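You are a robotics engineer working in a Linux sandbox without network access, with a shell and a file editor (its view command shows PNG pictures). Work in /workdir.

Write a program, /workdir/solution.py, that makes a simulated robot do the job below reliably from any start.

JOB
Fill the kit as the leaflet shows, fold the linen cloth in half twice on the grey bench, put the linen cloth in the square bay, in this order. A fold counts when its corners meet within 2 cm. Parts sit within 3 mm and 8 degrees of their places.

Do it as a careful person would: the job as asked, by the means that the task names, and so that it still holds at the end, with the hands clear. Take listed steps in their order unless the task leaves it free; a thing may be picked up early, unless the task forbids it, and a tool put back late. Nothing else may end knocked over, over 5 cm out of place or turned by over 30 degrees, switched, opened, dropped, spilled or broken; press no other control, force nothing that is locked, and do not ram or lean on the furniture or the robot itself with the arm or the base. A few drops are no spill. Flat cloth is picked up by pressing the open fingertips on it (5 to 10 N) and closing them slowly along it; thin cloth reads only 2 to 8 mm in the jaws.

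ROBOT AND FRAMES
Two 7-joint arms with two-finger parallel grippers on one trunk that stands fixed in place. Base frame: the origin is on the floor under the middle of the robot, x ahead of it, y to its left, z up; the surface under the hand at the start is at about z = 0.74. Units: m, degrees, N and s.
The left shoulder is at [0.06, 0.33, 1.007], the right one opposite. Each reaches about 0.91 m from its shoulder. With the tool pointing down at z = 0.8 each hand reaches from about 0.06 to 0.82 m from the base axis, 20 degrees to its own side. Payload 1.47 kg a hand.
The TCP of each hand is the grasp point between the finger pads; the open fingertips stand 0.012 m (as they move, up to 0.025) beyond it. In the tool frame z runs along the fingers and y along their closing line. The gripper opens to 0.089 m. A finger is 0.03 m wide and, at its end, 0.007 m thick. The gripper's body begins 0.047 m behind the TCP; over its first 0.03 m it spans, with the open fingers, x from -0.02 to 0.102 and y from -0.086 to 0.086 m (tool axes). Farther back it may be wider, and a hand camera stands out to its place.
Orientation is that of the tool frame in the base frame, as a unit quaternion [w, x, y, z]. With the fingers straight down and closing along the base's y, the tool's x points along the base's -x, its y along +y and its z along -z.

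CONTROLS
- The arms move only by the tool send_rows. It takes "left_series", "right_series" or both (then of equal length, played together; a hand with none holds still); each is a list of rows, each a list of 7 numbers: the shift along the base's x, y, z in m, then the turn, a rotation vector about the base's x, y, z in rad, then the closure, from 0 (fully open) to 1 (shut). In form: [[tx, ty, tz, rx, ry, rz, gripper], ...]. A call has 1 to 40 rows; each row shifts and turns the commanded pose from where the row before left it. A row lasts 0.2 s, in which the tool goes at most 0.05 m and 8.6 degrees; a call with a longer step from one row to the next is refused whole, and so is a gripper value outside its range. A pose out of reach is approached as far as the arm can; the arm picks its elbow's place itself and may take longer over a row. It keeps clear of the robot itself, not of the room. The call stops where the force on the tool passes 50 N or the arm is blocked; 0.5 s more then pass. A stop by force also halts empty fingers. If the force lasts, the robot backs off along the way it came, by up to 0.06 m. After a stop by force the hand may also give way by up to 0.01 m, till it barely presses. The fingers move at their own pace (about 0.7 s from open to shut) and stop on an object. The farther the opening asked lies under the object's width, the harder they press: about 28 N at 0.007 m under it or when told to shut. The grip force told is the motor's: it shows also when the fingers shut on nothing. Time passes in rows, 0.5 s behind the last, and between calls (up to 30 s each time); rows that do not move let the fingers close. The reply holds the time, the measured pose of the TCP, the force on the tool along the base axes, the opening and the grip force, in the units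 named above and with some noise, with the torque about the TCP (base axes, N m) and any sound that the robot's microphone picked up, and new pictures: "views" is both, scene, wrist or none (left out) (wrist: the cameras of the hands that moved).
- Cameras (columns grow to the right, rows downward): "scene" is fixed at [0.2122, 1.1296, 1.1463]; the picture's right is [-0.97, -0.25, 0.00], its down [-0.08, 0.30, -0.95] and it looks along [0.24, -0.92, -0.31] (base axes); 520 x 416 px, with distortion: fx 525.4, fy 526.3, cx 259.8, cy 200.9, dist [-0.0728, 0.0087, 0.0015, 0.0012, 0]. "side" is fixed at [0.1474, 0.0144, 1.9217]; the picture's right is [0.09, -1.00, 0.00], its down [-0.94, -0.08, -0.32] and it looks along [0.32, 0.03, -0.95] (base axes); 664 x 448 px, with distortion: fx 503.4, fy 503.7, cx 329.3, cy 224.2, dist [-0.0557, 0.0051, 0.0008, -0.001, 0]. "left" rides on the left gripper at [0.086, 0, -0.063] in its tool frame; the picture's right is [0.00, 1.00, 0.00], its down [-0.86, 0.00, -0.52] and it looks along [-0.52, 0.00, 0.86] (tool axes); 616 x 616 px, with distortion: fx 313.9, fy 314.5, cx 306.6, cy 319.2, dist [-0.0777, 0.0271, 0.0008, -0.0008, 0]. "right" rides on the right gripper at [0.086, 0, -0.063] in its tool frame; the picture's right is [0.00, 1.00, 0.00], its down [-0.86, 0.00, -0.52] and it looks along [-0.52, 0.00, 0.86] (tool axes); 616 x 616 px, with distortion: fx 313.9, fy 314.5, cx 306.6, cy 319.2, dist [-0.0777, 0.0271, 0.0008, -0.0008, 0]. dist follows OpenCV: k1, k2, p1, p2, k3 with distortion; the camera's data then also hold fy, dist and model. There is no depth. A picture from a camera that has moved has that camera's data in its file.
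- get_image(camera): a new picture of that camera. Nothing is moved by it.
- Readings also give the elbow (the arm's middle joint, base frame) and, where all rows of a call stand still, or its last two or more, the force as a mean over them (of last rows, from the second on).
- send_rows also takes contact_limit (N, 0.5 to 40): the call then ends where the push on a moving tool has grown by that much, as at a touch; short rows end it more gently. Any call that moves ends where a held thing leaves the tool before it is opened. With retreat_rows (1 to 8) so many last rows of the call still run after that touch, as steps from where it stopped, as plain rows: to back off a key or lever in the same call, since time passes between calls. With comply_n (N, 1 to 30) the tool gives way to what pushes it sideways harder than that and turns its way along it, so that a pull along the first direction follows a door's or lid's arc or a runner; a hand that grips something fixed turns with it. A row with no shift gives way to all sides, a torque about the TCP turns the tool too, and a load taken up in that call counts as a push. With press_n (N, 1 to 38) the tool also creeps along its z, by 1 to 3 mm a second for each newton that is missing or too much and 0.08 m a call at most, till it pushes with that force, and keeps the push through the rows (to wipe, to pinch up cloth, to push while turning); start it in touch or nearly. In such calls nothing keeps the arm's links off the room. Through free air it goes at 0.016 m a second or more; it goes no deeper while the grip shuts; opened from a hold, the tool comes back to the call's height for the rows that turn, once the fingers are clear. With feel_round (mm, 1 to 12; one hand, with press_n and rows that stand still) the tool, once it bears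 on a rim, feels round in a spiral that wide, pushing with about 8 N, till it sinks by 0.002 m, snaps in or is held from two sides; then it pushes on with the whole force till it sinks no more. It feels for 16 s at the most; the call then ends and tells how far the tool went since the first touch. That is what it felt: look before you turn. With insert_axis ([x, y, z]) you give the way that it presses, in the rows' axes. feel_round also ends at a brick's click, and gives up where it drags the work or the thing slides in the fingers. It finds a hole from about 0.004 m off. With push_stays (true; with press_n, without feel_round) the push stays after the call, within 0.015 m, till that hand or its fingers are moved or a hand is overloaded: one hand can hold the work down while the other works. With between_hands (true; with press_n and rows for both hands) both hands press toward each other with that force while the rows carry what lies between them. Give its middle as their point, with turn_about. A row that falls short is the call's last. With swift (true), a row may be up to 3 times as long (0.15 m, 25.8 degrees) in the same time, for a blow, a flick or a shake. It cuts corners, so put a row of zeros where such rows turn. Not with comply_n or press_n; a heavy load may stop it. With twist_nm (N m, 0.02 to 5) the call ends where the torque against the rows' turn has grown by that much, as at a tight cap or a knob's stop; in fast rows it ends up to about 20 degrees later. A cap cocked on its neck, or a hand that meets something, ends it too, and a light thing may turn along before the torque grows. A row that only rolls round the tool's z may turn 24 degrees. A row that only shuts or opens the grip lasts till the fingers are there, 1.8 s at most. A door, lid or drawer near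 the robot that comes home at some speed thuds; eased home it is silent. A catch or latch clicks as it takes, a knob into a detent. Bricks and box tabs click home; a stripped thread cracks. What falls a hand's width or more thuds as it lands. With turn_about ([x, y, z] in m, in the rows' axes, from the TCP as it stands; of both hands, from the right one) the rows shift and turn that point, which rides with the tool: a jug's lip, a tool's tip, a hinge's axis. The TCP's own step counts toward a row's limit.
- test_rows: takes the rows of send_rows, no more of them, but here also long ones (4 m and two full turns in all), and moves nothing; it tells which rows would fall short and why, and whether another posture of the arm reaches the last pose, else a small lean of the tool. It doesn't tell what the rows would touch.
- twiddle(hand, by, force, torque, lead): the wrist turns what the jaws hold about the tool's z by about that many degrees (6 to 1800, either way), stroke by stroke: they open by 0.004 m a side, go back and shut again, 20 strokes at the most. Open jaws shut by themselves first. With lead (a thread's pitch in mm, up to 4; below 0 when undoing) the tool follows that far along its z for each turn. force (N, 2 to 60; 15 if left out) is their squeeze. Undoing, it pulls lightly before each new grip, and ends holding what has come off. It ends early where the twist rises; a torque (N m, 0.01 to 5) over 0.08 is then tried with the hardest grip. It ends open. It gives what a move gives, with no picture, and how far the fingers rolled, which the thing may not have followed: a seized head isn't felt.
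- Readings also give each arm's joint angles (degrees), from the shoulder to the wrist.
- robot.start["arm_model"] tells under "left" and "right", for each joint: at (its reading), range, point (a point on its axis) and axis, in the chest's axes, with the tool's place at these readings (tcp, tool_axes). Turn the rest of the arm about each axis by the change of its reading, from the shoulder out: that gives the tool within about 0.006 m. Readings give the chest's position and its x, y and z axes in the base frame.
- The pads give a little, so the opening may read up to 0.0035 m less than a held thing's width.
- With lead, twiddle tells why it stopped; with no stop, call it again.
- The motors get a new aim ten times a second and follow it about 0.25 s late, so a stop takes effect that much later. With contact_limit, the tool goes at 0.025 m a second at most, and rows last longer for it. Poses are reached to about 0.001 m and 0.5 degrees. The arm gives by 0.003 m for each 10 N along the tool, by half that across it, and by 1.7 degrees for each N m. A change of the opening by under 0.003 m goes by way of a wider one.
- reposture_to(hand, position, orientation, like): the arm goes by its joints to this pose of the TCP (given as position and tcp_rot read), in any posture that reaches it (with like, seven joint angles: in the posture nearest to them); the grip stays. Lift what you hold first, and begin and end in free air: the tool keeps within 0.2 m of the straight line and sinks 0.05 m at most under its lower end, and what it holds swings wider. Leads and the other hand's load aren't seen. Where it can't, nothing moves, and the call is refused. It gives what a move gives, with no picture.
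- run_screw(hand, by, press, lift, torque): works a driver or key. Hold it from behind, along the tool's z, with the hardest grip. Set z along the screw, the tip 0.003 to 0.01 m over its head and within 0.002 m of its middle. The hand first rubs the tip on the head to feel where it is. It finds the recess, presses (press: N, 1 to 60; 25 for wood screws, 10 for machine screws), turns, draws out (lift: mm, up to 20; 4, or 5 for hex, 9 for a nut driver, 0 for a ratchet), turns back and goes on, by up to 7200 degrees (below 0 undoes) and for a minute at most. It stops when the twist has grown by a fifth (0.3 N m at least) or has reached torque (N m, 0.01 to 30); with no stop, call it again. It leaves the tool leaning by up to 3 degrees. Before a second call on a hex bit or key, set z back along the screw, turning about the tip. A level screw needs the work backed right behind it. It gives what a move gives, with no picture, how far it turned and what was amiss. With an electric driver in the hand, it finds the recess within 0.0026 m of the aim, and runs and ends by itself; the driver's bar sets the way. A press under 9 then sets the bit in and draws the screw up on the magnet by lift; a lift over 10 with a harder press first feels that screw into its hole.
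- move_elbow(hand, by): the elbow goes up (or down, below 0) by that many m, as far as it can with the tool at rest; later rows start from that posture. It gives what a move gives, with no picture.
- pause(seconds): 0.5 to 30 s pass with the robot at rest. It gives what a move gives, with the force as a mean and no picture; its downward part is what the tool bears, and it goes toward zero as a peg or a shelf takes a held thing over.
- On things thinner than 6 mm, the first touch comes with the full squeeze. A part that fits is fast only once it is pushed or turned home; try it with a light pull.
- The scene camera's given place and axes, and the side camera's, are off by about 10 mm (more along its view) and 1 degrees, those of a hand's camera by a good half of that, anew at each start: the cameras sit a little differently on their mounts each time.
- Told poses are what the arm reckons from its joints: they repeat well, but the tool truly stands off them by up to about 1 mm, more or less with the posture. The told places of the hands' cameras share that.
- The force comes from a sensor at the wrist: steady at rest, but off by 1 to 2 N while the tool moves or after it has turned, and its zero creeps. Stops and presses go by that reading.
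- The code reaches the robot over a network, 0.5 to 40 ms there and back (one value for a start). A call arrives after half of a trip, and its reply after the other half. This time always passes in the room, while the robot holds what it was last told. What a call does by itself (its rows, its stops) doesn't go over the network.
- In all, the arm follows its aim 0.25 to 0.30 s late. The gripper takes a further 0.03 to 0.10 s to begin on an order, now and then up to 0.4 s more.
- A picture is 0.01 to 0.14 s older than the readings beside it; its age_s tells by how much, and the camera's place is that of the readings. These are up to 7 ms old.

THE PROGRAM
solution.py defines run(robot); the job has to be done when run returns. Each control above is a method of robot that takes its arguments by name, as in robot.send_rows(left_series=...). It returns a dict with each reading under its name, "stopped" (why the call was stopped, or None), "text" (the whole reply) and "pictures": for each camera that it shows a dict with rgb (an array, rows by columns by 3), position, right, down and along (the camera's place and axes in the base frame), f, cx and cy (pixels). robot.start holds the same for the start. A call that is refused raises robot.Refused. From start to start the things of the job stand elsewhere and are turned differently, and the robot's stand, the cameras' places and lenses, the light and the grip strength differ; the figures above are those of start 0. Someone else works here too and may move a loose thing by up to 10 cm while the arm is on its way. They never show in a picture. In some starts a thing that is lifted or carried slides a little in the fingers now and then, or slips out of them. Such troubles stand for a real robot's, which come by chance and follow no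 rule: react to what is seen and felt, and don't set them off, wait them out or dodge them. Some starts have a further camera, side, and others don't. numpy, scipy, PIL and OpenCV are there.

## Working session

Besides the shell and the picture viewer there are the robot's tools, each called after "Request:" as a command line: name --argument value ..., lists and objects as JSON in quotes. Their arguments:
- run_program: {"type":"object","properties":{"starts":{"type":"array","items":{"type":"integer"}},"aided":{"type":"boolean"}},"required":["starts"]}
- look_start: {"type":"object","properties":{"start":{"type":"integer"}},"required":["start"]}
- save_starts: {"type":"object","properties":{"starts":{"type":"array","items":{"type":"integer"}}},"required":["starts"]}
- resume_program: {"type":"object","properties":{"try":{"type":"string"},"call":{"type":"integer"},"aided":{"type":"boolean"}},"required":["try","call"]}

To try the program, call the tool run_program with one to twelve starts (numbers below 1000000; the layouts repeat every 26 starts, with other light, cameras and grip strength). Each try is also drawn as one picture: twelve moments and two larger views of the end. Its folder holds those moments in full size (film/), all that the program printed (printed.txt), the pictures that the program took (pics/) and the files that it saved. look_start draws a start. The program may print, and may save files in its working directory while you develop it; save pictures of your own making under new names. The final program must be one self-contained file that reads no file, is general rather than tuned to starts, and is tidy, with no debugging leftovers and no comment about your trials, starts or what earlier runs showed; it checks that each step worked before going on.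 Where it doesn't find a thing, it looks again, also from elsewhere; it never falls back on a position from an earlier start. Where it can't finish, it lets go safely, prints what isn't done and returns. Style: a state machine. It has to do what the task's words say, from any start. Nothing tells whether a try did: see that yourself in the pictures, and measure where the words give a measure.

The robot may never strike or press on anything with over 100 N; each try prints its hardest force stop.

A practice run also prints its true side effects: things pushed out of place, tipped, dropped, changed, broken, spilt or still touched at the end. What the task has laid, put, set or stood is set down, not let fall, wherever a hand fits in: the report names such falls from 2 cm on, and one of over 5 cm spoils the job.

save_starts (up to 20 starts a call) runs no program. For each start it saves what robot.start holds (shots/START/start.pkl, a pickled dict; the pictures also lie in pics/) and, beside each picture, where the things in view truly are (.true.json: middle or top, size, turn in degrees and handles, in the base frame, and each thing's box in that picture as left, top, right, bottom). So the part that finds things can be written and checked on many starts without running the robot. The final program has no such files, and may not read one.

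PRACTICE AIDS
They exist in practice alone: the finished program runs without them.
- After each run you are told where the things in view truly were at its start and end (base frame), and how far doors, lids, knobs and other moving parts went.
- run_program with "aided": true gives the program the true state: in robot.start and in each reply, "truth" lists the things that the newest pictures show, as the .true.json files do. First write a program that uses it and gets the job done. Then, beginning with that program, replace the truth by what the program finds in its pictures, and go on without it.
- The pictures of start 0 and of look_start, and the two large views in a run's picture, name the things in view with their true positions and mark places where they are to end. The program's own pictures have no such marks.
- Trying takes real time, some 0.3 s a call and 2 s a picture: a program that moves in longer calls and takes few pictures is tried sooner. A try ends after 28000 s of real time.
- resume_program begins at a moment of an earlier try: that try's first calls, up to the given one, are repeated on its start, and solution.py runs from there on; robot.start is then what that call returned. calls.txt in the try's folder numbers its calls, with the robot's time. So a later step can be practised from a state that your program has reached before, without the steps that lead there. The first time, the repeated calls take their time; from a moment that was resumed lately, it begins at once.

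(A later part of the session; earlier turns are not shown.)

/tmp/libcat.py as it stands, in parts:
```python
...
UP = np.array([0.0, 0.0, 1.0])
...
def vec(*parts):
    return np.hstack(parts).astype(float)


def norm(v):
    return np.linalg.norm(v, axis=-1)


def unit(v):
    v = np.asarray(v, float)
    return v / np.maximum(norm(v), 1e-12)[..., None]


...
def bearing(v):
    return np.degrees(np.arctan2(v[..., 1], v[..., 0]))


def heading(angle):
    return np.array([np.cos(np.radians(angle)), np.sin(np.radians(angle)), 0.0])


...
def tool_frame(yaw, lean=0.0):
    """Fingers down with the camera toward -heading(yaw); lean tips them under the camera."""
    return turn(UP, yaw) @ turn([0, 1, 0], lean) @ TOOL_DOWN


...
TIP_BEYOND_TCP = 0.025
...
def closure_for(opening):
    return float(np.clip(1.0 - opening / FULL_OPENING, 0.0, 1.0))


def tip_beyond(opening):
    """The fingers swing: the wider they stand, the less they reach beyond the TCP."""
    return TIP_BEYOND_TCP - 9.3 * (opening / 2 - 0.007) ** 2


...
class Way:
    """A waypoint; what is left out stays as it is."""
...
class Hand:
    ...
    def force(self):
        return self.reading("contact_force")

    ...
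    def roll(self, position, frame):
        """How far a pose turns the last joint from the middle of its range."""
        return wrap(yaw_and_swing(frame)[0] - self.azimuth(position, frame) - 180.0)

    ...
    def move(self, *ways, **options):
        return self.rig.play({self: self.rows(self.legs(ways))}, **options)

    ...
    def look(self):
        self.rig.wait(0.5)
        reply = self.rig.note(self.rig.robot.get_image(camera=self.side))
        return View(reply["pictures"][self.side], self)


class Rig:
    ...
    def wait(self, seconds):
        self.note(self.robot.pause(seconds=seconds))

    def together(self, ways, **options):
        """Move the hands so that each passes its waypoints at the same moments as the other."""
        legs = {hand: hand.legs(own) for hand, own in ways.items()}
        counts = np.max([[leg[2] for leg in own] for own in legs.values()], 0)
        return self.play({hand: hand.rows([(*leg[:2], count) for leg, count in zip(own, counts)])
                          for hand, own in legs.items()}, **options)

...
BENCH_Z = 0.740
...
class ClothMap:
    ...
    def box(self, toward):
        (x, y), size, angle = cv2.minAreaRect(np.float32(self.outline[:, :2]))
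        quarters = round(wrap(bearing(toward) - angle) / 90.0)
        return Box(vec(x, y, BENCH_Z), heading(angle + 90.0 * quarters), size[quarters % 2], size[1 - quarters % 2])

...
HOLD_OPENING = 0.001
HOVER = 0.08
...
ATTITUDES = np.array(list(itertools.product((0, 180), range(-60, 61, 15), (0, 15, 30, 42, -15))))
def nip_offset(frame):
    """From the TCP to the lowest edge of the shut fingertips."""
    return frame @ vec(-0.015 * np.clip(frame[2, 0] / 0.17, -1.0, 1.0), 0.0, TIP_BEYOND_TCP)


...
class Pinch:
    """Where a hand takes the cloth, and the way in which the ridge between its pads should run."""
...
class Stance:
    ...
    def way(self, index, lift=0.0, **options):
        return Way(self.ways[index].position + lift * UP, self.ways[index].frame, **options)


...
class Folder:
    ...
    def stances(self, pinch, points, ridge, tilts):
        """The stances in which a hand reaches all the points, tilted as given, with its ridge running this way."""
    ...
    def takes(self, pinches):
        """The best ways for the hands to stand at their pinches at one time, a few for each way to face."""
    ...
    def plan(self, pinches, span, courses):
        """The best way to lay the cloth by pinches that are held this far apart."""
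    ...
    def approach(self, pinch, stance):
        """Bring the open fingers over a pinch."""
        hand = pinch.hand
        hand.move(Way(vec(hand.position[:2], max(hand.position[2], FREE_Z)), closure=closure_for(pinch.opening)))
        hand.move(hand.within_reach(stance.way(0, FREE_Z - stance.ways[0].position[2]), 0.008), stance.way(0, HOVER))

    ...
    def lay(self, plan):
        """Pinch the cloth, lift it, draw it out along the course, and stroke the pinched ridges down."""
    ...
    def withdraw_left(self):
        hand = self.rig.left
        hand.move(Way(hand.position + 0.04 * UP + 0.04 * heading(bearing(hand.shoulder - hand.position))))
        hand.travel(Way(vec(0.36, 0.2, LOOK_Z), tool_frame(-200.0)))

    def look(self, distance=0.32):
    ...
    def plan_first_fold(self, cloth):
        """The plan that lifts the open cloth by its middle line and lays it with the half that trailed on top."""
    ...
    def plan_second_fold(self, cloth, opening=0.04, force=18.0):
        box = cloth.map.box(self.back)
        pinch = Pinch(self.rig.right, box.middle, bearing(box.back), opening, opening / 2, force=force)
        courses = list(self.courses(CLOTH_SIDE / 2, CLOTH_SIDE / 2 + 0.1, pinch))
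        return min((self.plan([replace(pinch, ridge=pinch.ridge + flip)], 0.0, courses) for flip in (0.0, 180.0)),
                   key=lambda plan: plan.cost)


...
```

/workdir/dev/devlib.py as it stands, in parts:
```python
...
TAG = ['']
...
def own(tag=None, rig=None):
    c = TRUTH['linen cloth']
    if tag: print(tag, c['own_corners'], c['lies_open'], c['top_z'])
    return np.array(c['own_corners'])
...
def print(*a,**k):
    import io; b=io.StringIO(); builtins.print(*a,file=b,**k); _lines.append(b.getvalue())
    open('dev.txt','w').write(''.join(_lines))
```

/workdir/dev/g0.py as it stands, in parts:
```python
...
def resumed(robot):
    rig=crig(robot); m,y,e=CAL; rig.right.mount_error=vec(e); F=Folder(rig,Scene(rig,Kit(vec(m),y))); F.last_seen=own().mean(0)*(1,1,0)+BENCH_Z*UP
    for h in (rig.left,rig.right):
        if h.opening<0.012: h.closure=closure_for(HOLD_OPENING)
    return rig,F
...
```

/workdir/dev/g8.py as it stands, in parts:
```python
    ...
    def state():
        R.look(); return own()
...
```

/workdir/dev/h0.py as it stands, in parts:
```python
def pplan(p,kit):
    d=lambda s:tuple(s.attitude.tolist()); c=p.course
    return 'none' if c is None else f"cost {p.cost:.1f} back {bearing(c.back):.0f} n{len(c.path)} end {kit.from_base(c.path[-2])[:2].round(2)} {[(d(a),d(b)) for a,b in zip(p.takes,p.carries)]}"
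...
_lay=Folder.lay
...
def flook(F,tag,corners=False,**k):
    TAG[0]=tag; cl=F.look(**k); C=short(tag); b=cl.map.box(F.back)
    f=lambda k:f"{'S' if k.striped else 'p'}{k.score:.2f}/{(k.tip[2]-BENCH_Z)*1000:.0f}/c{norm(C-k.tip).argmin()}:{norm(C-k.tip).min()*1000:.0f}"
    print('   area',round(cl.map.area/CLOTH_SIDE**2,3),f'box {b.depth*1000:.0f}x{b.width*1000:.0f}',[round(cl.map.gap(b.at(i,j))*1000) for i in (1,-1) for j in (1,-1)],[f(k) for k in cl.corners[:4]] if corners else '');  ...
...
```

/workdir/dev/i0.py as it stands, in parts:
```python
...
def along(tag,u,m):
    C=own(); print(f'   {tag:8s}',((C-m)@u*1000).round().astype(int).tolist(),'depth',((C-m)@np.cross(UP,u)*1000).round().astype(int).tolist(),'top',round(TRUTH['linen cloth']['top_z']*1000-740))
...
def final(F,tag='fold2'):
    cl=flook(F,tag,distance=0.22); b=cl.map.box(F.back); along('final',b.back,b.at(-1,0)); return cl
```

View /workdir/v/a.png

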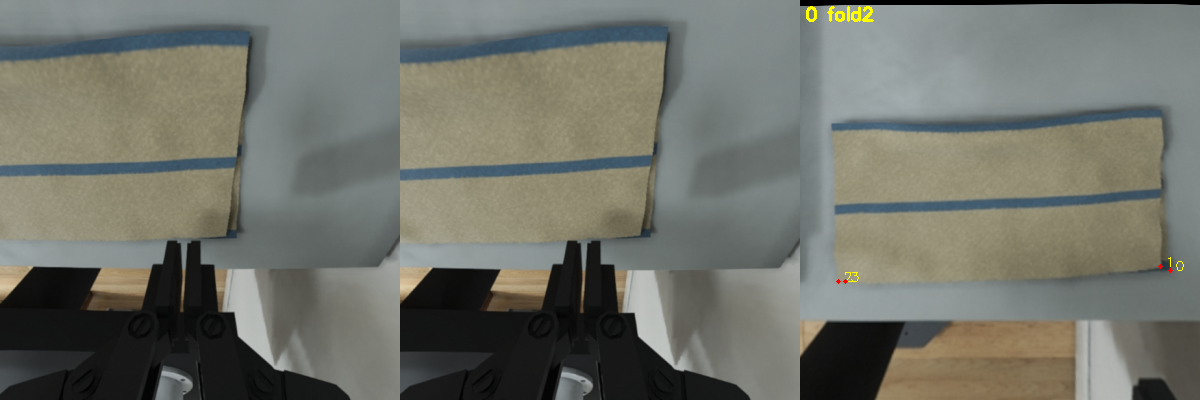

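```bash
cd /workdir && cat > dev/j0.py <<'E'
def diag(tag):
    C=own(); print(tag,'02 %.0f 13 %.0f'%(norm(C[0]-C[2])*1000,norm(C[1]-C[3])*1000),'sides',[round(norm(C[i]-C[(i+1)%4])*1000) for i in range(4)],'z',(C[:,2]*1000-741).round().tolist(),C[:,:2].round(3).tolist())
@guarded
def run(robot):
    rig,F=resumed(robot); L,R=rig.left,rig.right; F.back=heading(180); cl=flook(F,'laid'); diag('before'); C=own()
    a,b=sorted([C[1],C[3]],key=lambda p:norm(p-L.shoulder)); d=unit((a-b)*(1,1,0))
    ends={}
    for h,p,s in ((R,b,-1),(L,a,1)):
        p=vec((p-s*0.05*d)[:2],BENCH_Z); pin=Pinch(h,p,bearing(d)+90,0.004,0,60.0)
        st=min(F.stances(pin,(p,p+HOVER*UP,p+s*0.02*d),pin.ridge,[np.eye(3)]*3),key=lambda s:s.cost+abs(s.attitude[2])/10); print(st.attitude)
        F.approach(pin,st); h.move(st.way(0,0.004,step=0.015)); ends[h]=s*d
    rig.together({h:[Way(rows=8),Way(h.position+0.02*e,step=0.003),Way(rows=3)] for h,e in ends.items()},press_n=6,insert_axis=[0,0,-1])
    TAG[0]='mid'; R.look(); diag('pulled'); print(L.force,R.force)
    rig.together({h:[Way(h.position+0.08*UP,step=0.02)] for h in ends}); F.withdraw_left()
    cl=flook(F,'laid2'); diag('after')
    F.lay(F.plan_first_fold(cl)); cl=flook(F,'fold1',distance=0.27); box=cl.map.box(F.back); along('fold1',box.across,box.middle)
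E
./rs 032_start0 "dev/i0.py dev/j0.py"
```

```text
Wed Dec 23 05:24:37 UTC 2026
```

Request:
resume_program --try "032_start0" --call 46 --aided true

```text
start 0: the program ran to its end; ended at 213 s after 55 calls; force stops 0; side effects: none; picture: runs/050_start0/film.png
truly, at the start (base frame, m): green gel jar middle [0.432, 0.355, 0.766], turned -100.0 degrees; blue gel jar middle [0.445, 0.298, 0.766], turned 0.0 degrees; pink gel jar middle [0.364, 0.533, 0.754], turned -78.0 degrees; purple gel jar middle [0.515, 0.377, 0.766], turned 95.0 degrees; beige gel jar middle [0.505, 0.295, 0.766], turned 107.0 degrees; ring mould middle [0.427, 0.523, 0.751], turned 147.0 degrees; mixing beaker middle [0.626, 0.405, 0.772], turned 27.0 degrees; gloss bottle middle [0.385, 0.438, 0.791], turned 125.0 degrees; yellow tint bottle middle [0.377, 0.35, 0.787], turned -49.0 degrees; red tint bottle middle [0.666, 0.339, 0.787], turned 37.0 degrees; small resin bottle middle [0.588, 0.497, 0.787], turned 167.0 degrees; linen cloth middle [0.571, -0.324, 0.76], its own corners [[0.644, -0.424, 0.741], [0.592, -0.345, 0.741], [0.525, -0.253, 0.741], [0.463, -0.361, 0.741]], 25% lying open; grey bench top [0.735, 0.205, 0.74], turned -90.0 degrees; square bay top [0.512, -0.006, 0.757], turned -90.0 degrees; class kit middle [0.512, 0.077, 0.762], turned -90.0 degrees; kit board middle [0.63, 0.175, 0.75], turned -90.0 degrees
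truly, at the end (base frame, m): green gel jar middle [0.432, 0.355, 0.766], turned -100.0 degrees; blue gel jar middle [0.445, 0.298, 0.766], turned 0.0 degrees; pink gel jar middle [0.364, 0.533, 0.754], turned -78.0 degrees; purple gel jar middle [0.515, 0.377, 0.766], turned 95.0 degrees; beige gel jar middle [0.505, 0.295, 0.766], turned 107.0 degrees; ring mould middle [0.427, 0.523, 0.751], turned 147.0 degrees; mixing beaker middle [0.626, 0.405, 0.772], turned 27.0 degrees; gloss bottle middle [0.385, 0.438, 0.791], turned 125.0 degrees; yellow tint bottle middle [0.377, 0.35, 0.787], turned -49.0 degrees; red tint bottle middle [0.666, 0.339, 0.787], turned 37.0 degrees; small resin bottle middle [0.588, 0.497, 0.787], turned 167.0 degrees; linen cloth middle [0.44, -0.281, 0.742], its own corners [[0.378, -0.415, 0.743], [0.382, -0.422, 0.742], [0.377, -0.147, 0.743], [0.377, -0.144, 0.741]], 50% lying open; grey bench top [0.735, 0.205, 0.74], turned -90.0 degrees; square bay top [0.512, -0.006, 0.757], turned -90.0 degrees; class kit middle [0.512, 0.077, 0.762], turned -90.0 degrees; kit board middle [0.63, 0.175, 0.75], turned -90.0 degrees
```

```bash
cd /workdir && H=0.18 ./cshow 050 laid,mid,laid2,fold1 4
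```

```text
== 050_start0
laid 0.95 0.767 z [1, 0, 0, 26] 01:267 02:388 03:255 12:271 13:352 23:257
   area 0.995 box 276x274 [3, 11, 26, 2]
before 02 388 13 352 sides [267, 271, 257, 255] z [1.0, 0.0, 0.0, 26.0] [[0.652, -0.409], [0.385, -0.398], [0.385, -0.127], [0.639, -0.156]]
[0 0 0]
[ 0  0 15]
pulled 02 357 13 382 sides [264, 272, 254, 256] z [1.0, 0.0, 0.0, 24.0] [[0.64, -0.4], [0.376, -0.409], [0.398, -0.138], [0.651, -0.145]]
[-4.4 -1.7  5.5] [1.7 0.1 5. ]
laid2 0.91 0.766 z [1, 0, 0, 25] 01:258 02:359 03:251 12:263 13:367 23:256
   area 0.937 box 284x268 [20, 5, 14, 27]
after 02 359 13 367 sides [258, 263, 256, 251] z [1.0, 0.0, 0.0, 25.0] [[0.648, -0.392], [0.39, -0.395], [0.4, -0.132], [0.655, -0.142]]
  plan cost 0.0 back -180 n6 end [-0.03 -0.36] [((0, 0, 0), (0, 0, 0)), ((0, 0, 0), (0, 0, 0))]
  take right 171 [ 0.3 -1.1  1.1] 2.0 8.0
  take left 182 [ 2.1 -1.9  1.1] 2.0 13.7
fold1 0.5 0.754 z [2, 1, 2, 0] 01:8 02:268 03:271 12:275 13:278 23:4
   area 0.505 box 141x279 [8, 8, 5, 10]
   fold1    [-133, -140, 135, 138] depth [65, 61, 65, 65] top 14
```

View /workdir/v/a.png

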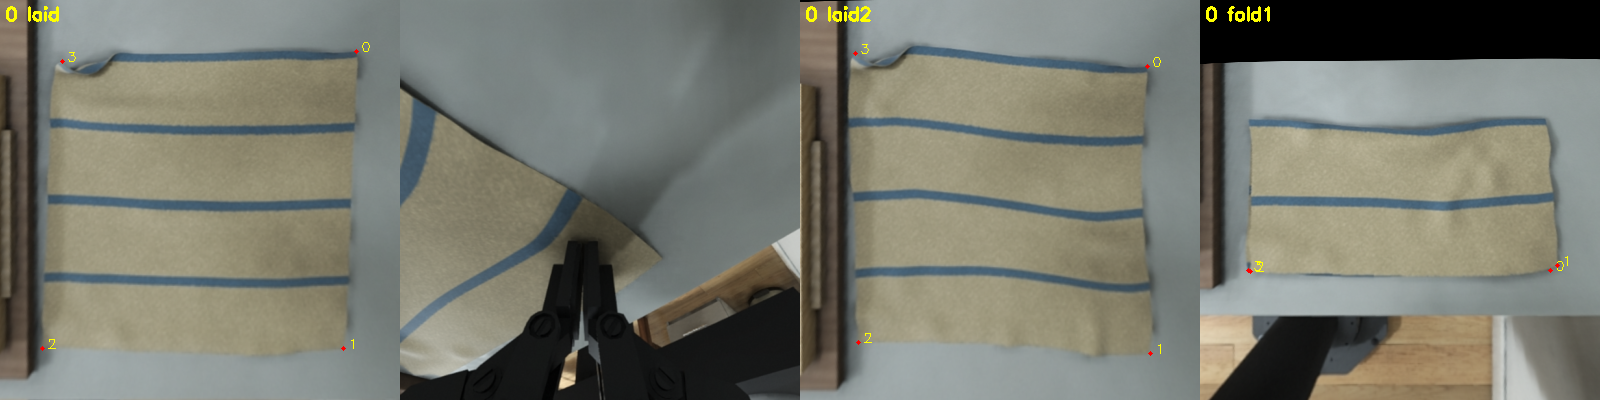

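```bash
cd /workdir && cat >> dev/i0.py <<'E'
def stepwise(F,cl,op,shift,force=8,steps=8,lift=True):
    R=F.rig.right; box=cl.map.box(F.back); fr=min([tool_frame(bearing(box.back)+s) for s in (0,180)],key=lambda f:abs(R.roll(box.middle,f)))
    pos=lambda p,h,o=0.0: p+h*UP-nip_offset(fr)+(TIP_BEYOND_TCP-tip_beyond(o))*fr[:,2]*(o>0)
    M=box.middle+shift*box.back
    R.move(Way(vec(R.position[:2],max(R.position[2],0.83))),Way(pos(M,0.06),fr,closure_for(op)),Way(pos(M,0.005,op),step=0.015))
    along('flat',box.across,box.middle); ims=[]
    R.move(Way(rows=8),press_n=force,insert_axis=[0,0,-1])
    for o in np.linspace(op,HOLD_OPENING,steps+1)[1:]:
        R.move(Way(closure=closure_for(o),rows=int(np.ceil(op/steps/0.0025))),Way(rows=2),press_n=force,insert_axis=[0,0,-1])
        TAG[0]='mid'; R.look(); along(f'{R.opening*1000:.1f} f{R.force[2]:.0f}',box.across,box.middle)
    if lift:
        R.move(Way(R.position+0.08*UP,step=0.015),Way(R.position+0.2*UP,step=0.02),Way(rows=5)); R.look(); C=own(); print('  hang below nip',((R.position+nip_offset(fr)-C)[:,2]*1000).round(),'depth',((C-M)@box.back*1000).round(),R.opening*1000)
E
./ex 032_start0 'stepwise(F,cl,0.08,0.0)'
```

```text
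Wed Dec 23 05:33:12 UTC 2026
```

Request:
resume_program --try "032_start0" --call 69 --aided true

```text
start 0: the program ran to its end; ended at 213 s after 39 calls; force stops 0; side effects: linen is still touched; picture: runs/051_start0/film.png
truly, at the start (base frame, m): green gel jar middle [0.432, 0.355, 0.766], turned -100.0 degrees; blue gel jar middle [0.445, 0.298, 0.766], turned 0.0 degrees; pink gel jar middle [0.364, 0.533, 0.754], turned -78.0 degrees; purple gel jar middle [0.515, 0.377, 0.766], turned 95.0 degrees; beige gel jar middle [0.505, 0.295, 0.766], turned 107.0 degrees; ring mould middle [0.427, 0.523, 0.751], turned 147.0 degrees; mixing beaker middle [0.626, 0.405, 0.772], turned 27.0 degrees; gloss bottle middle [0.385, 0.438, 0.791], turned 125.0 degrees; yellow tint bottle middle [0.377, 0.35, 0.787], turned -49.0 degrees; red tint bottle middle [0.666, 0.339, 0.787], turned 37.0 degrees; small resin bottle middle [0.588, 0.497, 0.787], turned 167.0 degrees; linen cloth middle [0.571, -0.324, 0.76], its own corners [[0.644, -0.424, 0.741], [0.592, -0.345, 0.741], [0.525, -0.253, 0.741], [0.463, -0.361, 0.741]], 25% lying open; grey bench top [0.735, 0.205, 0.74], turned -90.0 degrees; square bay top [0.512, -0.006, 0.757], turned -90.0 degrees; class kit middle [0.512, 0.077, 0.762], turned -90.0 degrees; kit board middle [0.63, 0.175, 0.75], turned -90.0 degrees
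truly, at the end (base frame, m): green gel jar middle [0.432, 0.355, 0.766], turned -100.0 degrees; blue gel jar middle [0.445, 0.298, 0.766], turned 0.0 degrees; pink gel jar middle [0.364, 0.533, 0.754], turned -78.0 degrees; purple gel jar middle [0.515, 0.377, 0.766], turned 95.0 degrees; beige gel jar middle [0.505, 0.295, 0.766], turned 107.0 degrees; ring mould middle [0.427, 0.523, 0.751], turned 147.0 degrees; mixing beaker middle [0.626, 0.405, 0.772], turned 27.0 degrees; gloss bottle middle [0.385, 0.438, 0.791], turned 125.0 degrees; yellow tint bottle middle [0.377, 0.35, 0.787], turned -49.0 degrees; red tint bottle middle [0.666, 0.339, 0.787], turned 37.0 degrees; small resin bottle middle [0.588, 0.497, 0.787], turned 167.0 degrees; linen cloth middle [0.458, -0.281, 0.867], its own corners [[0.518, -0.31, 0.754], [0.414, -0.287, 0.835], [0.378, -0.277, 0.825], [0.492, -0.252, 0.75]], 14% lying open; grey bench top [0.735, 0.205, 0.74], turned -90.0 degrees; square bay top [0.512, -0.006, 0.757], turned -90.0 degrees; class kit middle [0.512, 0.077, 0.762], turned -90.0 degrees; kit board middle [0.63, 0.175, 0.75], turned -90.0 degrees
```

```bash
cd /workdir && ./cshow 051 mid 5
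```

```text
== 051_start0
fold1 0.5 0.758 z [5, 5, 0, 0] 01:10 02:280 03:274 12:270 13:264 23:6
   area 0.514 box 140x281 [6, 4, 2, 4]
   flat     [-141, -131, 139, 133] depth [65, 62, 66, 66] top 18
   70.7 f9  [-136, -126, 136, 130] depth [64, 61, 63, 64] top 21
   59.5 f8  [-131, -122, 130, 124] depth [63, 60, 62, 63] top 25
   50.5 f8  [-126, -117, 126, 120] depth [63, 60, 62, 63] top 27
   40.8 f8  [-122, -112, 121, 115] depth [62, 59, 62, 63] top 28
   30.0 f8  [-116, -107, 116, 111] depth [63, 60, 62, 63] top 30
   19.2 f8  [-111, -101, 111, 105] depth [63, 60, 62, 63] top 31
   11.5 f8  [-112, -99, 107, 102] depth [63, 60, 64, 64] top 31
   8.8 f8   [-112, -98, 106, 102] depth [63, 60, 64, 64] top 31
  hang below nip [188. 107. 117. 192.] depth [-74.  30.  66. -48.] 8.8
```

View /workdir/v/a.png

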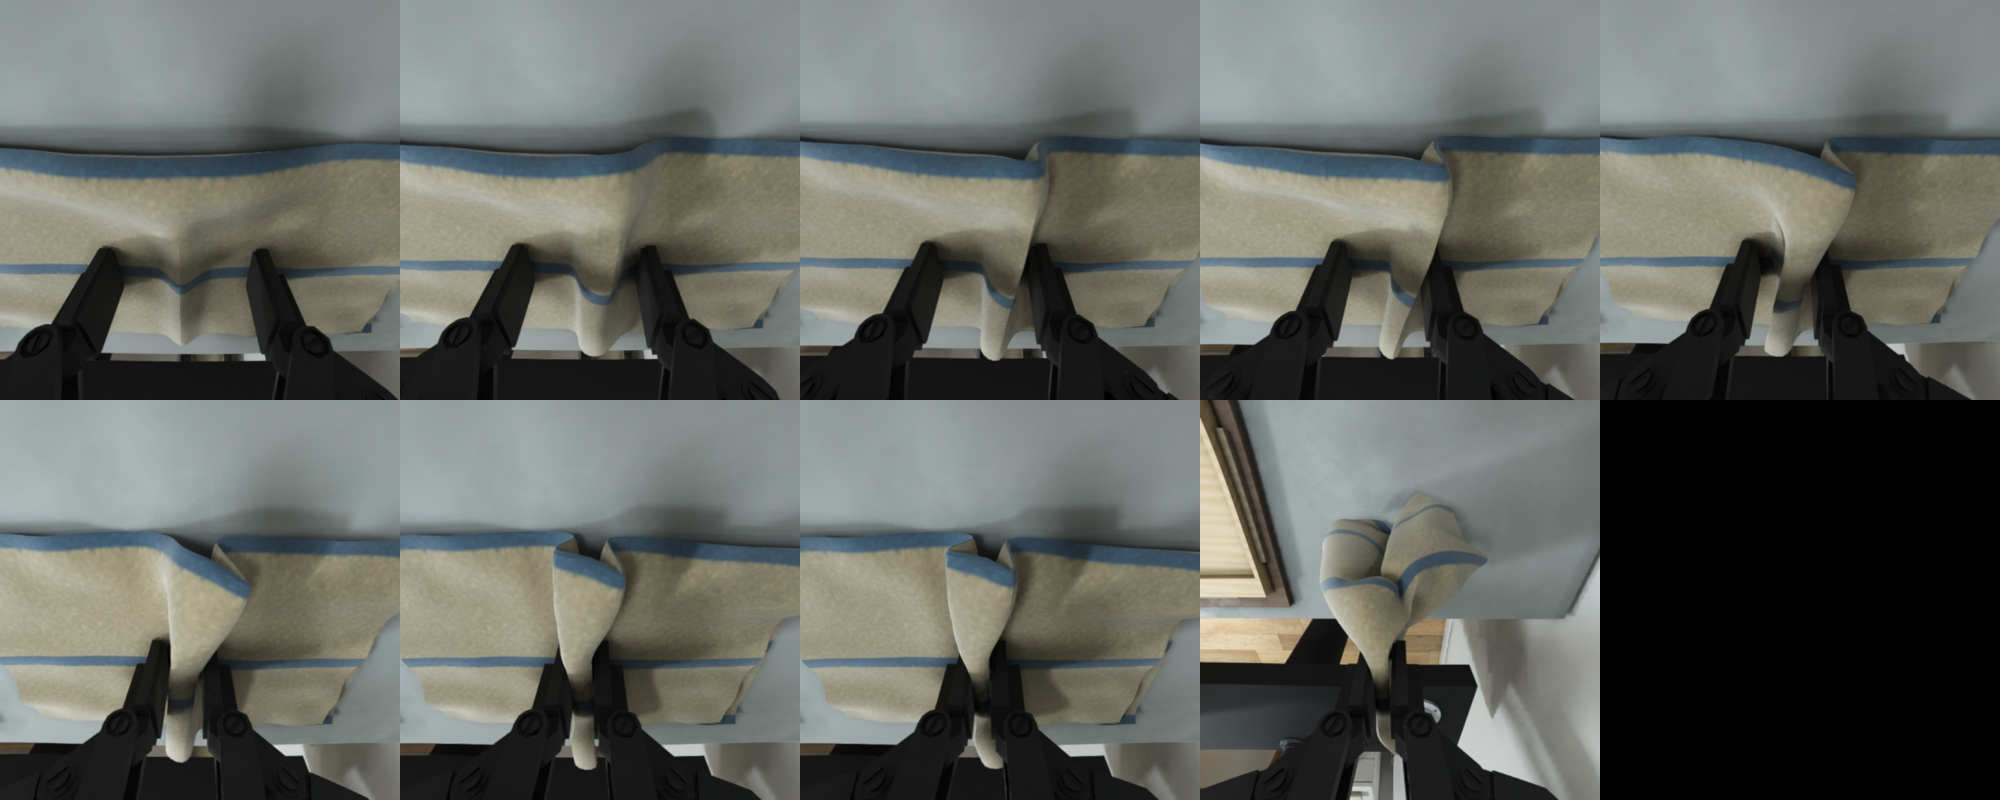

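```bash
cd /workdir && sed -n 20,36p runs/032_start0/calls.txt | cut -c1-110; cat > dev/j1.py <<'E'
def hang(tag,rig):
    TAG[0]='mid'; rig.right.look(); C=own(); a,b=[h.position+nip_offset(h.frame) for h in (rig.left,rig.right)]; u=unit((a-b)*(1,1,0)); m=(a+b)/2
    print(f'{tag:8s}',round(rig.state['t']),'side',((C-m)@u*1000).round().tolist(),'z',((C-m)[:,2]*1000).round().tolist(),'skew',round(((C[1]+C[2])/2-m)@unit(a-b)*1000))
@guarded
def run(robot):
    rig,F=resumed(robot); L,R=rig.left,rig.right; hang('first',rig)
    for t in (5,10,20): rig.wait(t); hang('wait',rig)
    pl,pr=L.position.copy(),R.position.copy(); u=unit((L.position+nip_offset(L.frame)-R.position-nip_offset(R.frame))*(1,1,0))
    for ang in (15,0,30,0,-20,0,12,-8,0):
        s,c=0.115*np.sin(np.radians(ang)),0.115*(1-np.cos(np.radians(ang)))
        rig.together({L:[Way(pl+s*UP-c*u,step=0.02),Way(rows=4)],R:[Way(pr-s*UP+c*u,step=0.02),Way(rows=4)]}); hang(str(ang),rig)
E
./rs 032_start0 "dev/i0.py dev/j1.py"
```

```text
20 31.0 s send_rows
21 32.0 s pause
22 32.0 s get_image
23 36.5 s reposture_to
24 39.3 s send_rows
25 41.1 s send_rows
26 42.5 s send_rows
27 46.6 s send_rows
28 48.4 s send_rows
29 56.6 s send_rows
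30 58.4 s send_rows
31 67.2 s send_rows
32 73.8 s send_rows
33 82.0 s send_rows
34 87.3 s send_rows
35 89.0 s send_rows
36 91.8 s reposture_to
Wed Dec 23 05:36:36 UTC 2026
```

Request:
resume_program --try "032_start0" --call 32 --aided true

```text
start 0: the program ran to its end; ended at 141 s after 38 calls; force stops 0; side effects: linen is still touched; picture: runs/052_start0/film.png
truly, at the start (base frame, m): green gel jar middle [0.432, 0.355, 0.766], turned -100.0 degrees; blue gel jar middle [0.445, 0.298, 0.766], turned 0.0 degrees; pink gel jar middle [0.364, 0.533, 0.754], turned -78.0 degrees; purple gel jar middle [0.515, 0.377, 0.766], turned 95.0 degrees; beige gel jar middle [0.505, 0.295, 0.766], turned 107.0 degrees; ring mould middle [0.427, 0.523, 0.751], turned 147.0 degrees; mixing beaker middle [0.626, 0.405, 0.772], turned 27.0 degrees; gloss bottle middle [0.385, 0.438, 0.791], turned 125.0 degrees; yellow tint bottle middle [0.377, 0.35, 0.787], turned -49.0 degrees; red tint bottle middle [0.666, 0.339, 0.787], turned 37.0 degrees; small resin bottle middle [0.588, 0.497, 0.787], turned 167.0 degrees; linen cloth middle [0.571, -0.324, 0.76], its own corners [[0.644, -0.424, 0.741], [0.592, -0.345, 0.741], [0.525, -0.253, 0.741], [0.463, -0.361, 0.741]], 25% lying open; grey bench top [0.735, 0.205, 0.74], turned -90.0 degrees; square bay top [0.512, -0.006, 0.757], turned -90.0 degrees; class kit middle [0.512, 0.077, 0.762], turned -90.0 degrees; kit board middle [0.63, 0.175, 0.75], turned -90.0 degrees
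truly, at the end (base frame, m): green gel jar middle [0.432, 0.355, 0.766], turned -100.0 degrees; blue gel jar middle [0.445, 0.298, 0.766], turned 0.0 degrees; pink gel jar middle [0.364, 0.533, 0.754], turned -78.0 degrees; purple gel jar middle [0.515, 0.377, 0.766], turned 95.0 degrees; beige gel jar middle [0.505, 0.295, 0.766], turned 107.0 degrees; ring mould middle [0.427, 0.523, 0.751], turned 147.0 degrees; mixing beaker middle [0.626, 0.405, 0.772], turned 27.0 degrees; gloss bottle middle [0.385, 0.438, 0.791], turned 125.0 degrees; yellow tint bottle middle [0.377, 0.35, 0.787], turned -49.0 degrees; red tint bottle middle [0.666, 0.339, 0.787], turned 37.0 degrees; small resin bottle middle [0.588, 0.497, 0.787], turned 167.0 degrees; linen cloth middle [0.312, -0.273, 0.927], its own corners [[0.317, -0.416, 1.043], [0.305, -0.398, 0.798], [0.322, -0.132, 0.8], [0.299, -0.15, 1.033]], 10% lying open; grey bench top [0.735, 0.205, 0.74], turned -90.0 degrees; square bay top [0.512, -0.006, 0.757], turned -90.0 degrees; class kit middle [0.512, 0.077, 0.762], turned -90.0 degrees
```

```bash
cd /workdir && cat runs/052_start0/dev.txt
```

```text
first    75 side [-138.0, -120.0, 143.0, 125.0] z [8.0, -237.0, -237.0, 0.0] skew 18
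wait     82 side [-138.0, -120.0, 143.0, 125.0] z [8.0, -237.0, -237.0, 0.0] skew 18
wait     93 side [-138.0, -120.0, 143.0, 125.0] z [8.0, -237.0, -237.0, 0.0] skew 18
wait     115 side [-138.0, -120.0, 143.0, 125.0] z [8.0, -237.0, -237.0, 0.0] skew 18
15       118 side [-134.0, -68.0, 186.0, 122.0] z [-21.0, -256.0, -199.0, 27.0] skew 3
0        120 side [-138.0, -120.0, 143.0, 125.0] z [8.0, -237.0, -237.0, 0.0] skew 18
30       124 side [-123.0, -11.0, 125.0, 111.0] z [-48.0, -264.0, -167.0, 55.0] skew -56
0        127 side [-138.0, -120.0, 146.0, 126.0] z [8.0, -237.0, -235.0, -2.0] skew 20
-20      130 side [-131.0, -158.0, 75.0, 121.0] z [45.0, -197.0, -265.0, -38.0] skew 48
0        132 side [-138.0, -120.0, 147.0, 128.0] z [8.0, -237.0, -235.0, -2.0] skew 20
12       135 side [-136.0, -80.0, 182.0, 124.0] z [-16.0, -253.0, -206.0, 22.0] skew 8
-8       138 side [-137.0, -146.0, 119.0, 127.0] z [23.0, -222.0, -250.0, -16.0] skew 27
0        141 side [-139.0, -121.0, 145.0, 127.0] z [8.0, -237.0, -235.0, -2.0] skew 19
```

```bash
cd /workdir && cat >> dev/i0.py <<'E'
def twostage(F,cl,op,shift,mid=0.018,up=0.008,force=8,lean=0,lay=True,only=None):
    global ATTITUDES
    keep=ATTITUDES; ATTITUDES=np.array([(0,0,lean),(180,0,-lean)])
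    R=F.rig.right; box=cl.map.box(F.back); plan=F.plan_second_fold(cl,op); ATTITUDES=keep
    print('  plan',op,shift,mid,up,pplan(plan,F.kit)); fr=plan.takes[0].ways[0].frame
    def S(tag): TAG[0]='mid'; R.look(); along(tag+f' {R.opening*1000:.1f}',box.across,box.middle)
    pos=lambda p,h,o=0.0: p+h*UP-nip_offset(fr)+(TIP_BEYOND_TCP-tip_beyond(o))*fr[:,2]*(o>0)
    M=box.middle+shift*box.back
    R.move(Way(vec(R.position[:2],max(R.position[2],0.83))),Way(pos(M,0.06),fr,closure_for(op)),Way(pos(M,0.005,op),step=0.015))
    along('flat',box.across,box.middle)
    R.move(Way(rows=8),Way(closure=closure_for(mid),rows=int((op-mid)/0.003)),Way(rows=3),press_n=force,insert_axis=[0,0,-1]); S('gather')
    R.move(Way(pos(M,up),rows=2),Way(closure=closure_for(HOLD_OPENING),rows=6),Way(rows=3)); S('squeeze')
    F.approach=F.take=lambda *a:None
    _t=F.rig.together; n=[0]
    def tg(w,**k):
        r=_t(w,**k); n[0]+=1
        if n[0]<2:
            R.look(); C=own(); print('  hang',((R.position+nip_offset(R.frame)-C)[:,2]*1000).round(),'depth',((C-R.position)@R.frame[:,0]*1000).round(),round(R.opening*1000,1))
        return r
    F.rig.together=tg; _lay(F,plan); F.rig.together=_t; del F.approach,F.take
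    return final(F)
E
./ex 032_start0 'twostage(F,cl,0.07,0.0)'
```

```text
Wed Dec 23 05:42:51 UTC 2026
```

Request:
resume_program --try "032_start0" --call 69 --aided true

```text
start 0: the program ran to its end; ended at 228 s after 32 calls; force stops 0; side effects: none; picture: runs/053_start0/film.png
truly, at the start (base frame, m): green gel jar middle [0.432, 0.355, 0.766], turned -100.0 degrees; blue gel jar middle [0.445, 0.298, 0.766], turned 0.0 degrees; pink gel jar middle [0.364, 0.533, 0.754], turned -78.0 degrees; purple gel jar middle [0.515, 0.377, 0.766], turned 95.0 degrees; beige gel jar middle [0.505, 0.295, 0.766], turned 107.0 degrees; ring mould middle [0.427, 0.523, 0.751], turned 147.0 degrees; mixing beaker middle [0.626, 0.405, 0.772], turned 27.0 degrees; gloss bottle middle [0.385, 0.438, 0.791], turned 125.0 degrees; yellow tint bottle middle [0.377, 0.35, 0.787], turned -49.0 degrees; red tint bottle middle [0.666, 0.339, 0.787], turned 37.0 degrees; small resin bottle middle [0.588, 0.497, 0.787], turned 167.0 degrees; linen cloth middle [0.571, -0.324, 0.76], its own corners [[0.644, -0.424, 0.741], [0.592, -0.345, 0.741], [0.525, -0.253, 0.741], [0.463, -0.361, 0.741]], 25% lying open; grey bench top [0.735, 0.205, 0.74], turned -90.0 degrees; square bay top [0.512, -0.006, 0.757], turned -90.0 degrees; class kit middle [0.512, 0.077, 0.762], turned -90.0 degrees; kit board middle [0.63, 0.175, 0.75], turned -90.0 degrees
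truly, at the end (base frame, m): green gel jar middle [0.432, 0.355, 0.766], turned -100.0 degrees; blue gel jar middle [0.445, 0.298, 0.766], turned 0.0 degrees; pink gel jar middle [0.364, 0.533, 0.754], turned -78.0 degrees; purple gel jar middle [0.515, 0.377, 0.766], turned 95.0 degrees; beige gel jar middle [0.505, 0.295, 0.766], turned 107.0 degrees; ring mould middle [0.427, 0.523, 0.751], turned 147.0 degrees; mixing beaker middle [0.626, 0.405, 0.772], turned 27.0 degrees; gloss bottle middle [0.385, 0.438, 0.791], turned 125.0 degrees; yellow tint bottle middle [0.377, 0.35, 0.787], turned -49.0 degrees; red tint bottle middle [0.666, 0.339, 0.787], turned 37.0 degrees; small resin bottle middle [0.588, 0.497, 0.787], turned 167.0 degrees; linen cloth middle [0.401, -0.263, 0.745], its own corners [[0.311, -0.317, 0.734], [0.344, -0.305, 0.741], [0.341, -0.327, 0.745], [0.34, -0.322, 0.743]], 29% lying open; grey bench top [0.735, 0.205, 0.74], turned -90.0 degrees; square bay top [0.512, -0.006, 0.757], turned -90.0 degrees; class kit middle [0.512, 0.077, 0.762], turned -90.0 degrees; kit board middle [0.63, 0.175, 0.75], turned -90.0 degrees
```

```bash
cd /workdir && ./ex 032_start0 'twostage(F,cl,0.06,0.02,0.016,0.008)'
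```

```text
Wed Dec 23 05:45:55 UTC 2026
```

Request:
resume_program --try "032_start0" --call 69 --aided true

```text
start 0: the program ran to its end; ended at 225 s after 32 calls; force stops 0; side effects: none; picture: runs/054_start0/film.png
truly, at the start (base frame, m): green gel jar middle [0.432, 0.355, 0.766], turned -100.0 degrees; blue gel jar middle [0.445, 0.298, 0.766], turned 0.0 degrees; pink gel jar middle [0.364, 0.533, 0.754], turned -78.0 degrees; purple gel jar middle [0.515, 0.377, 0.766], turned 95.0 degrees; beige gel jar middle [0.505, 0.295, 0.766], turned 107.0 degrees; ring mould middle [0.427, 0.523, 0.751], turned 147.0 degrees; mixing beaker middle [0.626, 0.405, 0.772], turned 27.0 degrees; gloss bottle middle [0.385, 0.438, 0.791], turned 125.0 degrees; yellow tint bottle middle [0.377, 0.35, 0.787], turned -49.0 degrees; red tint bottle middle [0.666, 0.339, 0.787], turned 37.0 degrees; small resin bottle middle [0.588, 0.497, 0.787], turned 167.0 degrees; linen cloth middle [0.571, -0.324, 0.76], its own corners [[0.644, -0.424, 0.741], [0.592, -0.345, 0.741], [0.525, -0.253, 0.741], [0.463, -0.361, 0.741]], 25% lying open; grey bench top [0.735, 0.205, 0.74], turned -90.0 degrees; square bay top [0.512, -0.006, 0.757], turned -90.0 degrees; class kit middle [0.512, 0.077, 0.762], turned -90.0 degrees; kit board middle [0.63, 0.175, 0.75], turned -90.0 degrees
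truly, at the end (base frame, m): green gel jar middle [0.432, 0.355, 0.766], turned -100.0 degrees; blue gel jar middle [0.445, 0.298, 0.766], turned 0.0 degrees; pink gel jar middle [0.364, 0.533, 0.754], turned -78.0 degrees; purple gel jar middle [0.515, 0.377, 0.766], turned 95.0 degrees; beige gel jar middle [0.505, 0.295, 0.766], turned 107.0 degrees; ring mould middle [0.427, 0.523, 0.751], turned 147.0 degrees; mixing beaker middle [0.626, 0.405, 0.772], turned 27.0 degrees; gloss bottle middle [0.385, 0.438, 0.791], turned 125.0 degrees; yellow tint bottle middle [0.377, 0.35, 0.787], turned -49.0 degrees; red tint bottle middle [0.666, 0.339, 0.787], turned 37.0 degrees; small resin bottle middle [0.588, 0.497, 0.787], turned 167.0 degrees; linen cloth middle [0.47, -0.249, 0.744], its own corners [[0.39, -0.319, 0.741], [0.42, -0.313, 0.74], [0.42, -0.319, 0.746], [0.419, -0.315, 0.745]], 29% lying open; grey bench top [0.735, 0.205, 0.74], turned -90.0 degrees; square bay top [0.512, -0.006, 0.757], turned -90.0 degrees; class kit middle [0.512, 0.077, 0.762], turned -90.0 degrees; kit board middle [0.63, 0.175, 0.75], turned -90.0 degrees
```

```bash
cd /workdir && H=0.12 ./cshow '05[34]' mid,fold2 4
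```

```text
== 053_start0
fold1 0.5 0.758 z [5, 5, 0, 0] 01:10 02:280 03:274 12:270 13:264 23:6
   area 0.515 box 140x281 [7, 4, 2, 4]
  plan 0.07 0.0 0.018 0.008 cost 0.0 back -180 n6 end [-0.05 -0.34] [((0, 0, 0), (0, 0, 0))]
   flat     [-141, -131, 139, 133] depth [65, 62, 66, 66] top 18
   gather 18.0 [-122, -106, 119, 115] depth [64, 60, 62, 63] top 29
   squeeze 2.5 [-131, -108, 109, 106] depth [62, 62, 67, 67] top 30
  hang [150. 116. 118. 117.] depth [-45. -44. -50. -45.] 2.5
fold2 0.29 0.765 z [-7, 0, 4, 2] 01:36 02:33 03:31 12:23 13:18 23:5
   area 0.244 box 133x138 [0, 1, 16, 2]
   final    [169, 136, 139, 140] depth [58, 46, 68, 63] top 25
== 054_start0
fold1 0.5 0.758 z [5, 5, 0, 0] 01:10 02:280 03:274 12:270 13:264 23:6
   area 0.515 box 141x281 [6, 5, 3, 4]
  plan 0.06 0.02 0.016 0.008 cost 0.0 back -180 n6 end [-0.04 -0.34] [((0, 0, 0), (0, 0, 0))]
   flat     [-141, -131, 139, 133] depth [64, 61, 66, 66] top 18
   gather 16.0 [-121, -109, 116, 111] depth [66, 63, 68, 69] top 29
   squeeze 2.5 [-128, -105, 108, 105] depth [65, 65, 71, 71] top 30
  hang [146. 113. 113. 113.] depth [-43. -39. -44. -38.] 2.5
fold2 0.29 0.764 z [0, -1, 5, 4] 01:31 02:30 03:30 12:8 13:5 23:4
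   area 0.299 box 167x148 [27, 6, 2, 5]
   final    [167, 137, 137, 138] depth [69, 67, 73, 69] top 24
```

View /workdir/v/a.png

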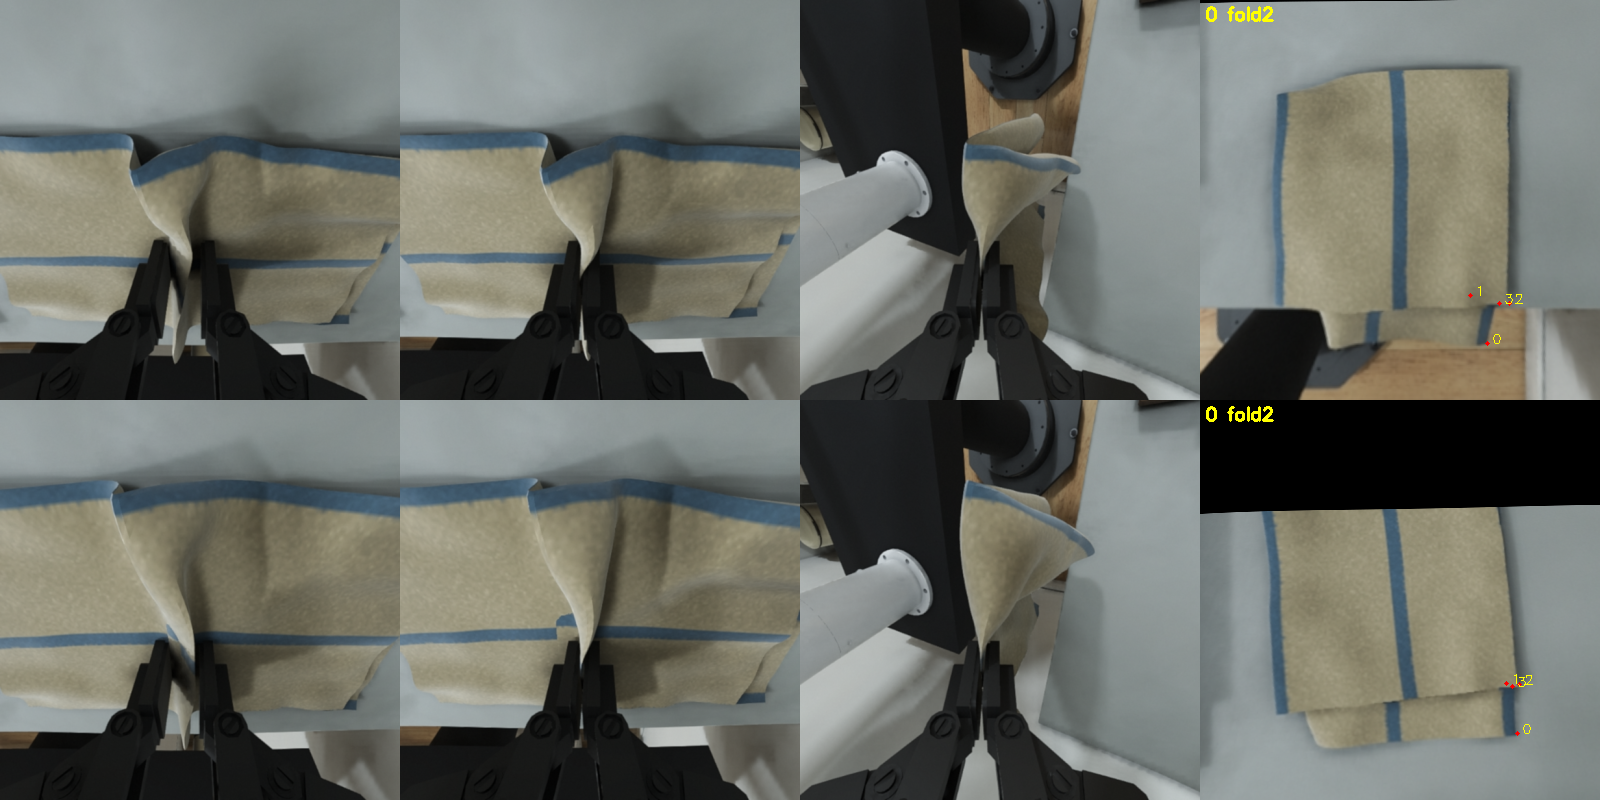

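```bash
cd /workdir && tail -3 runs/050_start0/calls.txt; head -2 runs/050_start0/calls.txt; grep -c CAL runs/050_start0/dev.txt; ./ex 032_start0 'twostage(F,cl,0.06,-0.025,0.016,0.006)'
```

```text
99 212.2 s send_rows
100 213.2 s pause
101 213.2 s get_image
1 4.0 s reposture_to
2 5.0 s pause
0
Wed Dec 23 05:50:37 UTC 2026
```

Request:
resume_program --try "050_start0" --call 101 --aided true

```text
start 0: the program ran to its end; ended at 281 s after 32 calls; force stops 0; side effects: none; picture: runs/055_start0/film.png
truly, at the start (base frame, m): green gel jar middle [0.432, 0.355, 0.766], turned -100.0 degrees; blue gel jar middle [0.445, 0.298, 0.766], turned 0.0 degrees; pink gel jar middle [0.364, 0.533, 0.754], turned -78.0 degrees; purple gel jar middle [0.515, 0.377, 0.766], turned 95.0 degrees; beige gel jar middle [0.505, 0.295, 0.766], turned 107.0 degrees; ring mould middle [0.427, 0.523, 0.751], turned 147.0 degrees; mixing beaker middle [0.626, 0.405, 0.772], turned 27.0 degrees; gloss bottle middle [0.385, 0.438, 0.791], turned 125.0 degrees; yellow tint bottle middle [0.377, 0.35, 0.787], turned -49.0 degrees; red tint bottle middle [0.666, 0.339, 0.787], turned 37.0 degrees; small resin bottle middle [0.588, 0.497, 0.787], turned 167.0 degrees; linen cloth middle [0.571, -0.324, 0.76], its own corners [[0.644, -0.424, 0.741], [0.592, -0.345, 0.741], [0.525, -0.253, 0.741], [0.463, -0.361, 0.741]], 25% lying open; grey bench top [0.735, 0.205, 0.74], turned -90.0 degrees; square bay top [0.512, -0.006, 0.757], turned -90.0 degrees; class kit middle [0.512, 0.077, 0.762], turned -90.0 degrees; kit board middle [0.63, 0.175, 0.75], turned -90.0 degrees
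truly, at the end (base frame, m): green gel jar middle [0.432, 0.355, 0.766], turned -100.0 degrees; blue gel jar middle [0.445, 0.298, 0.766], turned 0.0 degrees; pink gel jar middle [0.364, 0.533, 0.754], turned -78.0 degrees; purple gel jar middle [0.515, 0.377, 0.766], turned 95.0 degrees; beige gel jar middle [0.505, 0.295, 0.766], turned 107.0 degrees; ring mould middle [0.427, 0.523, 0.751], turned 147.0 degrees; mixing beaker middle [0.626, 0.405, 0.772], turned 27.0 degrees; gloss bottle middle [0.385, 0.438, 0.791], turned 125.0 degrees; yellow tint bottle middle [0.377, 0.35, 0.787], turned -49.0 degrees; red tint bottle middle [0.666, 0.339, 0.787], turned 37.0 degrees; small resin bottle middle [0.588, 0.497, 0.787], turned 167.0 degrees; linen cloth middle [0.454, -0.275, 0.747], its own corners [[0.404, -0.343, 0.741], [0.406, -0.29, 0.747], [0.397, -0.345, 0.741], [0.36, -0.308, 0.741]], 26% lying open; grey bench top [0.735, 0.205, 0.74], turned -90.0 degrees; square bay top [0.512, -0.006, 0.757], turned -90.0 degrees; class kit middle [0.512, 0.077, 0.762], turned -90.0 degrees; kit board middle [0.63, 0.175, 0.75], turned -90.0 degrees
```

```bash
cd /workdir && ./ex 032_start0 'twostage(F,cl,0.06,0.0,0.016,0.006)'
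```

```text
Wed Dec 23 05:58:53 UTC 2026
```

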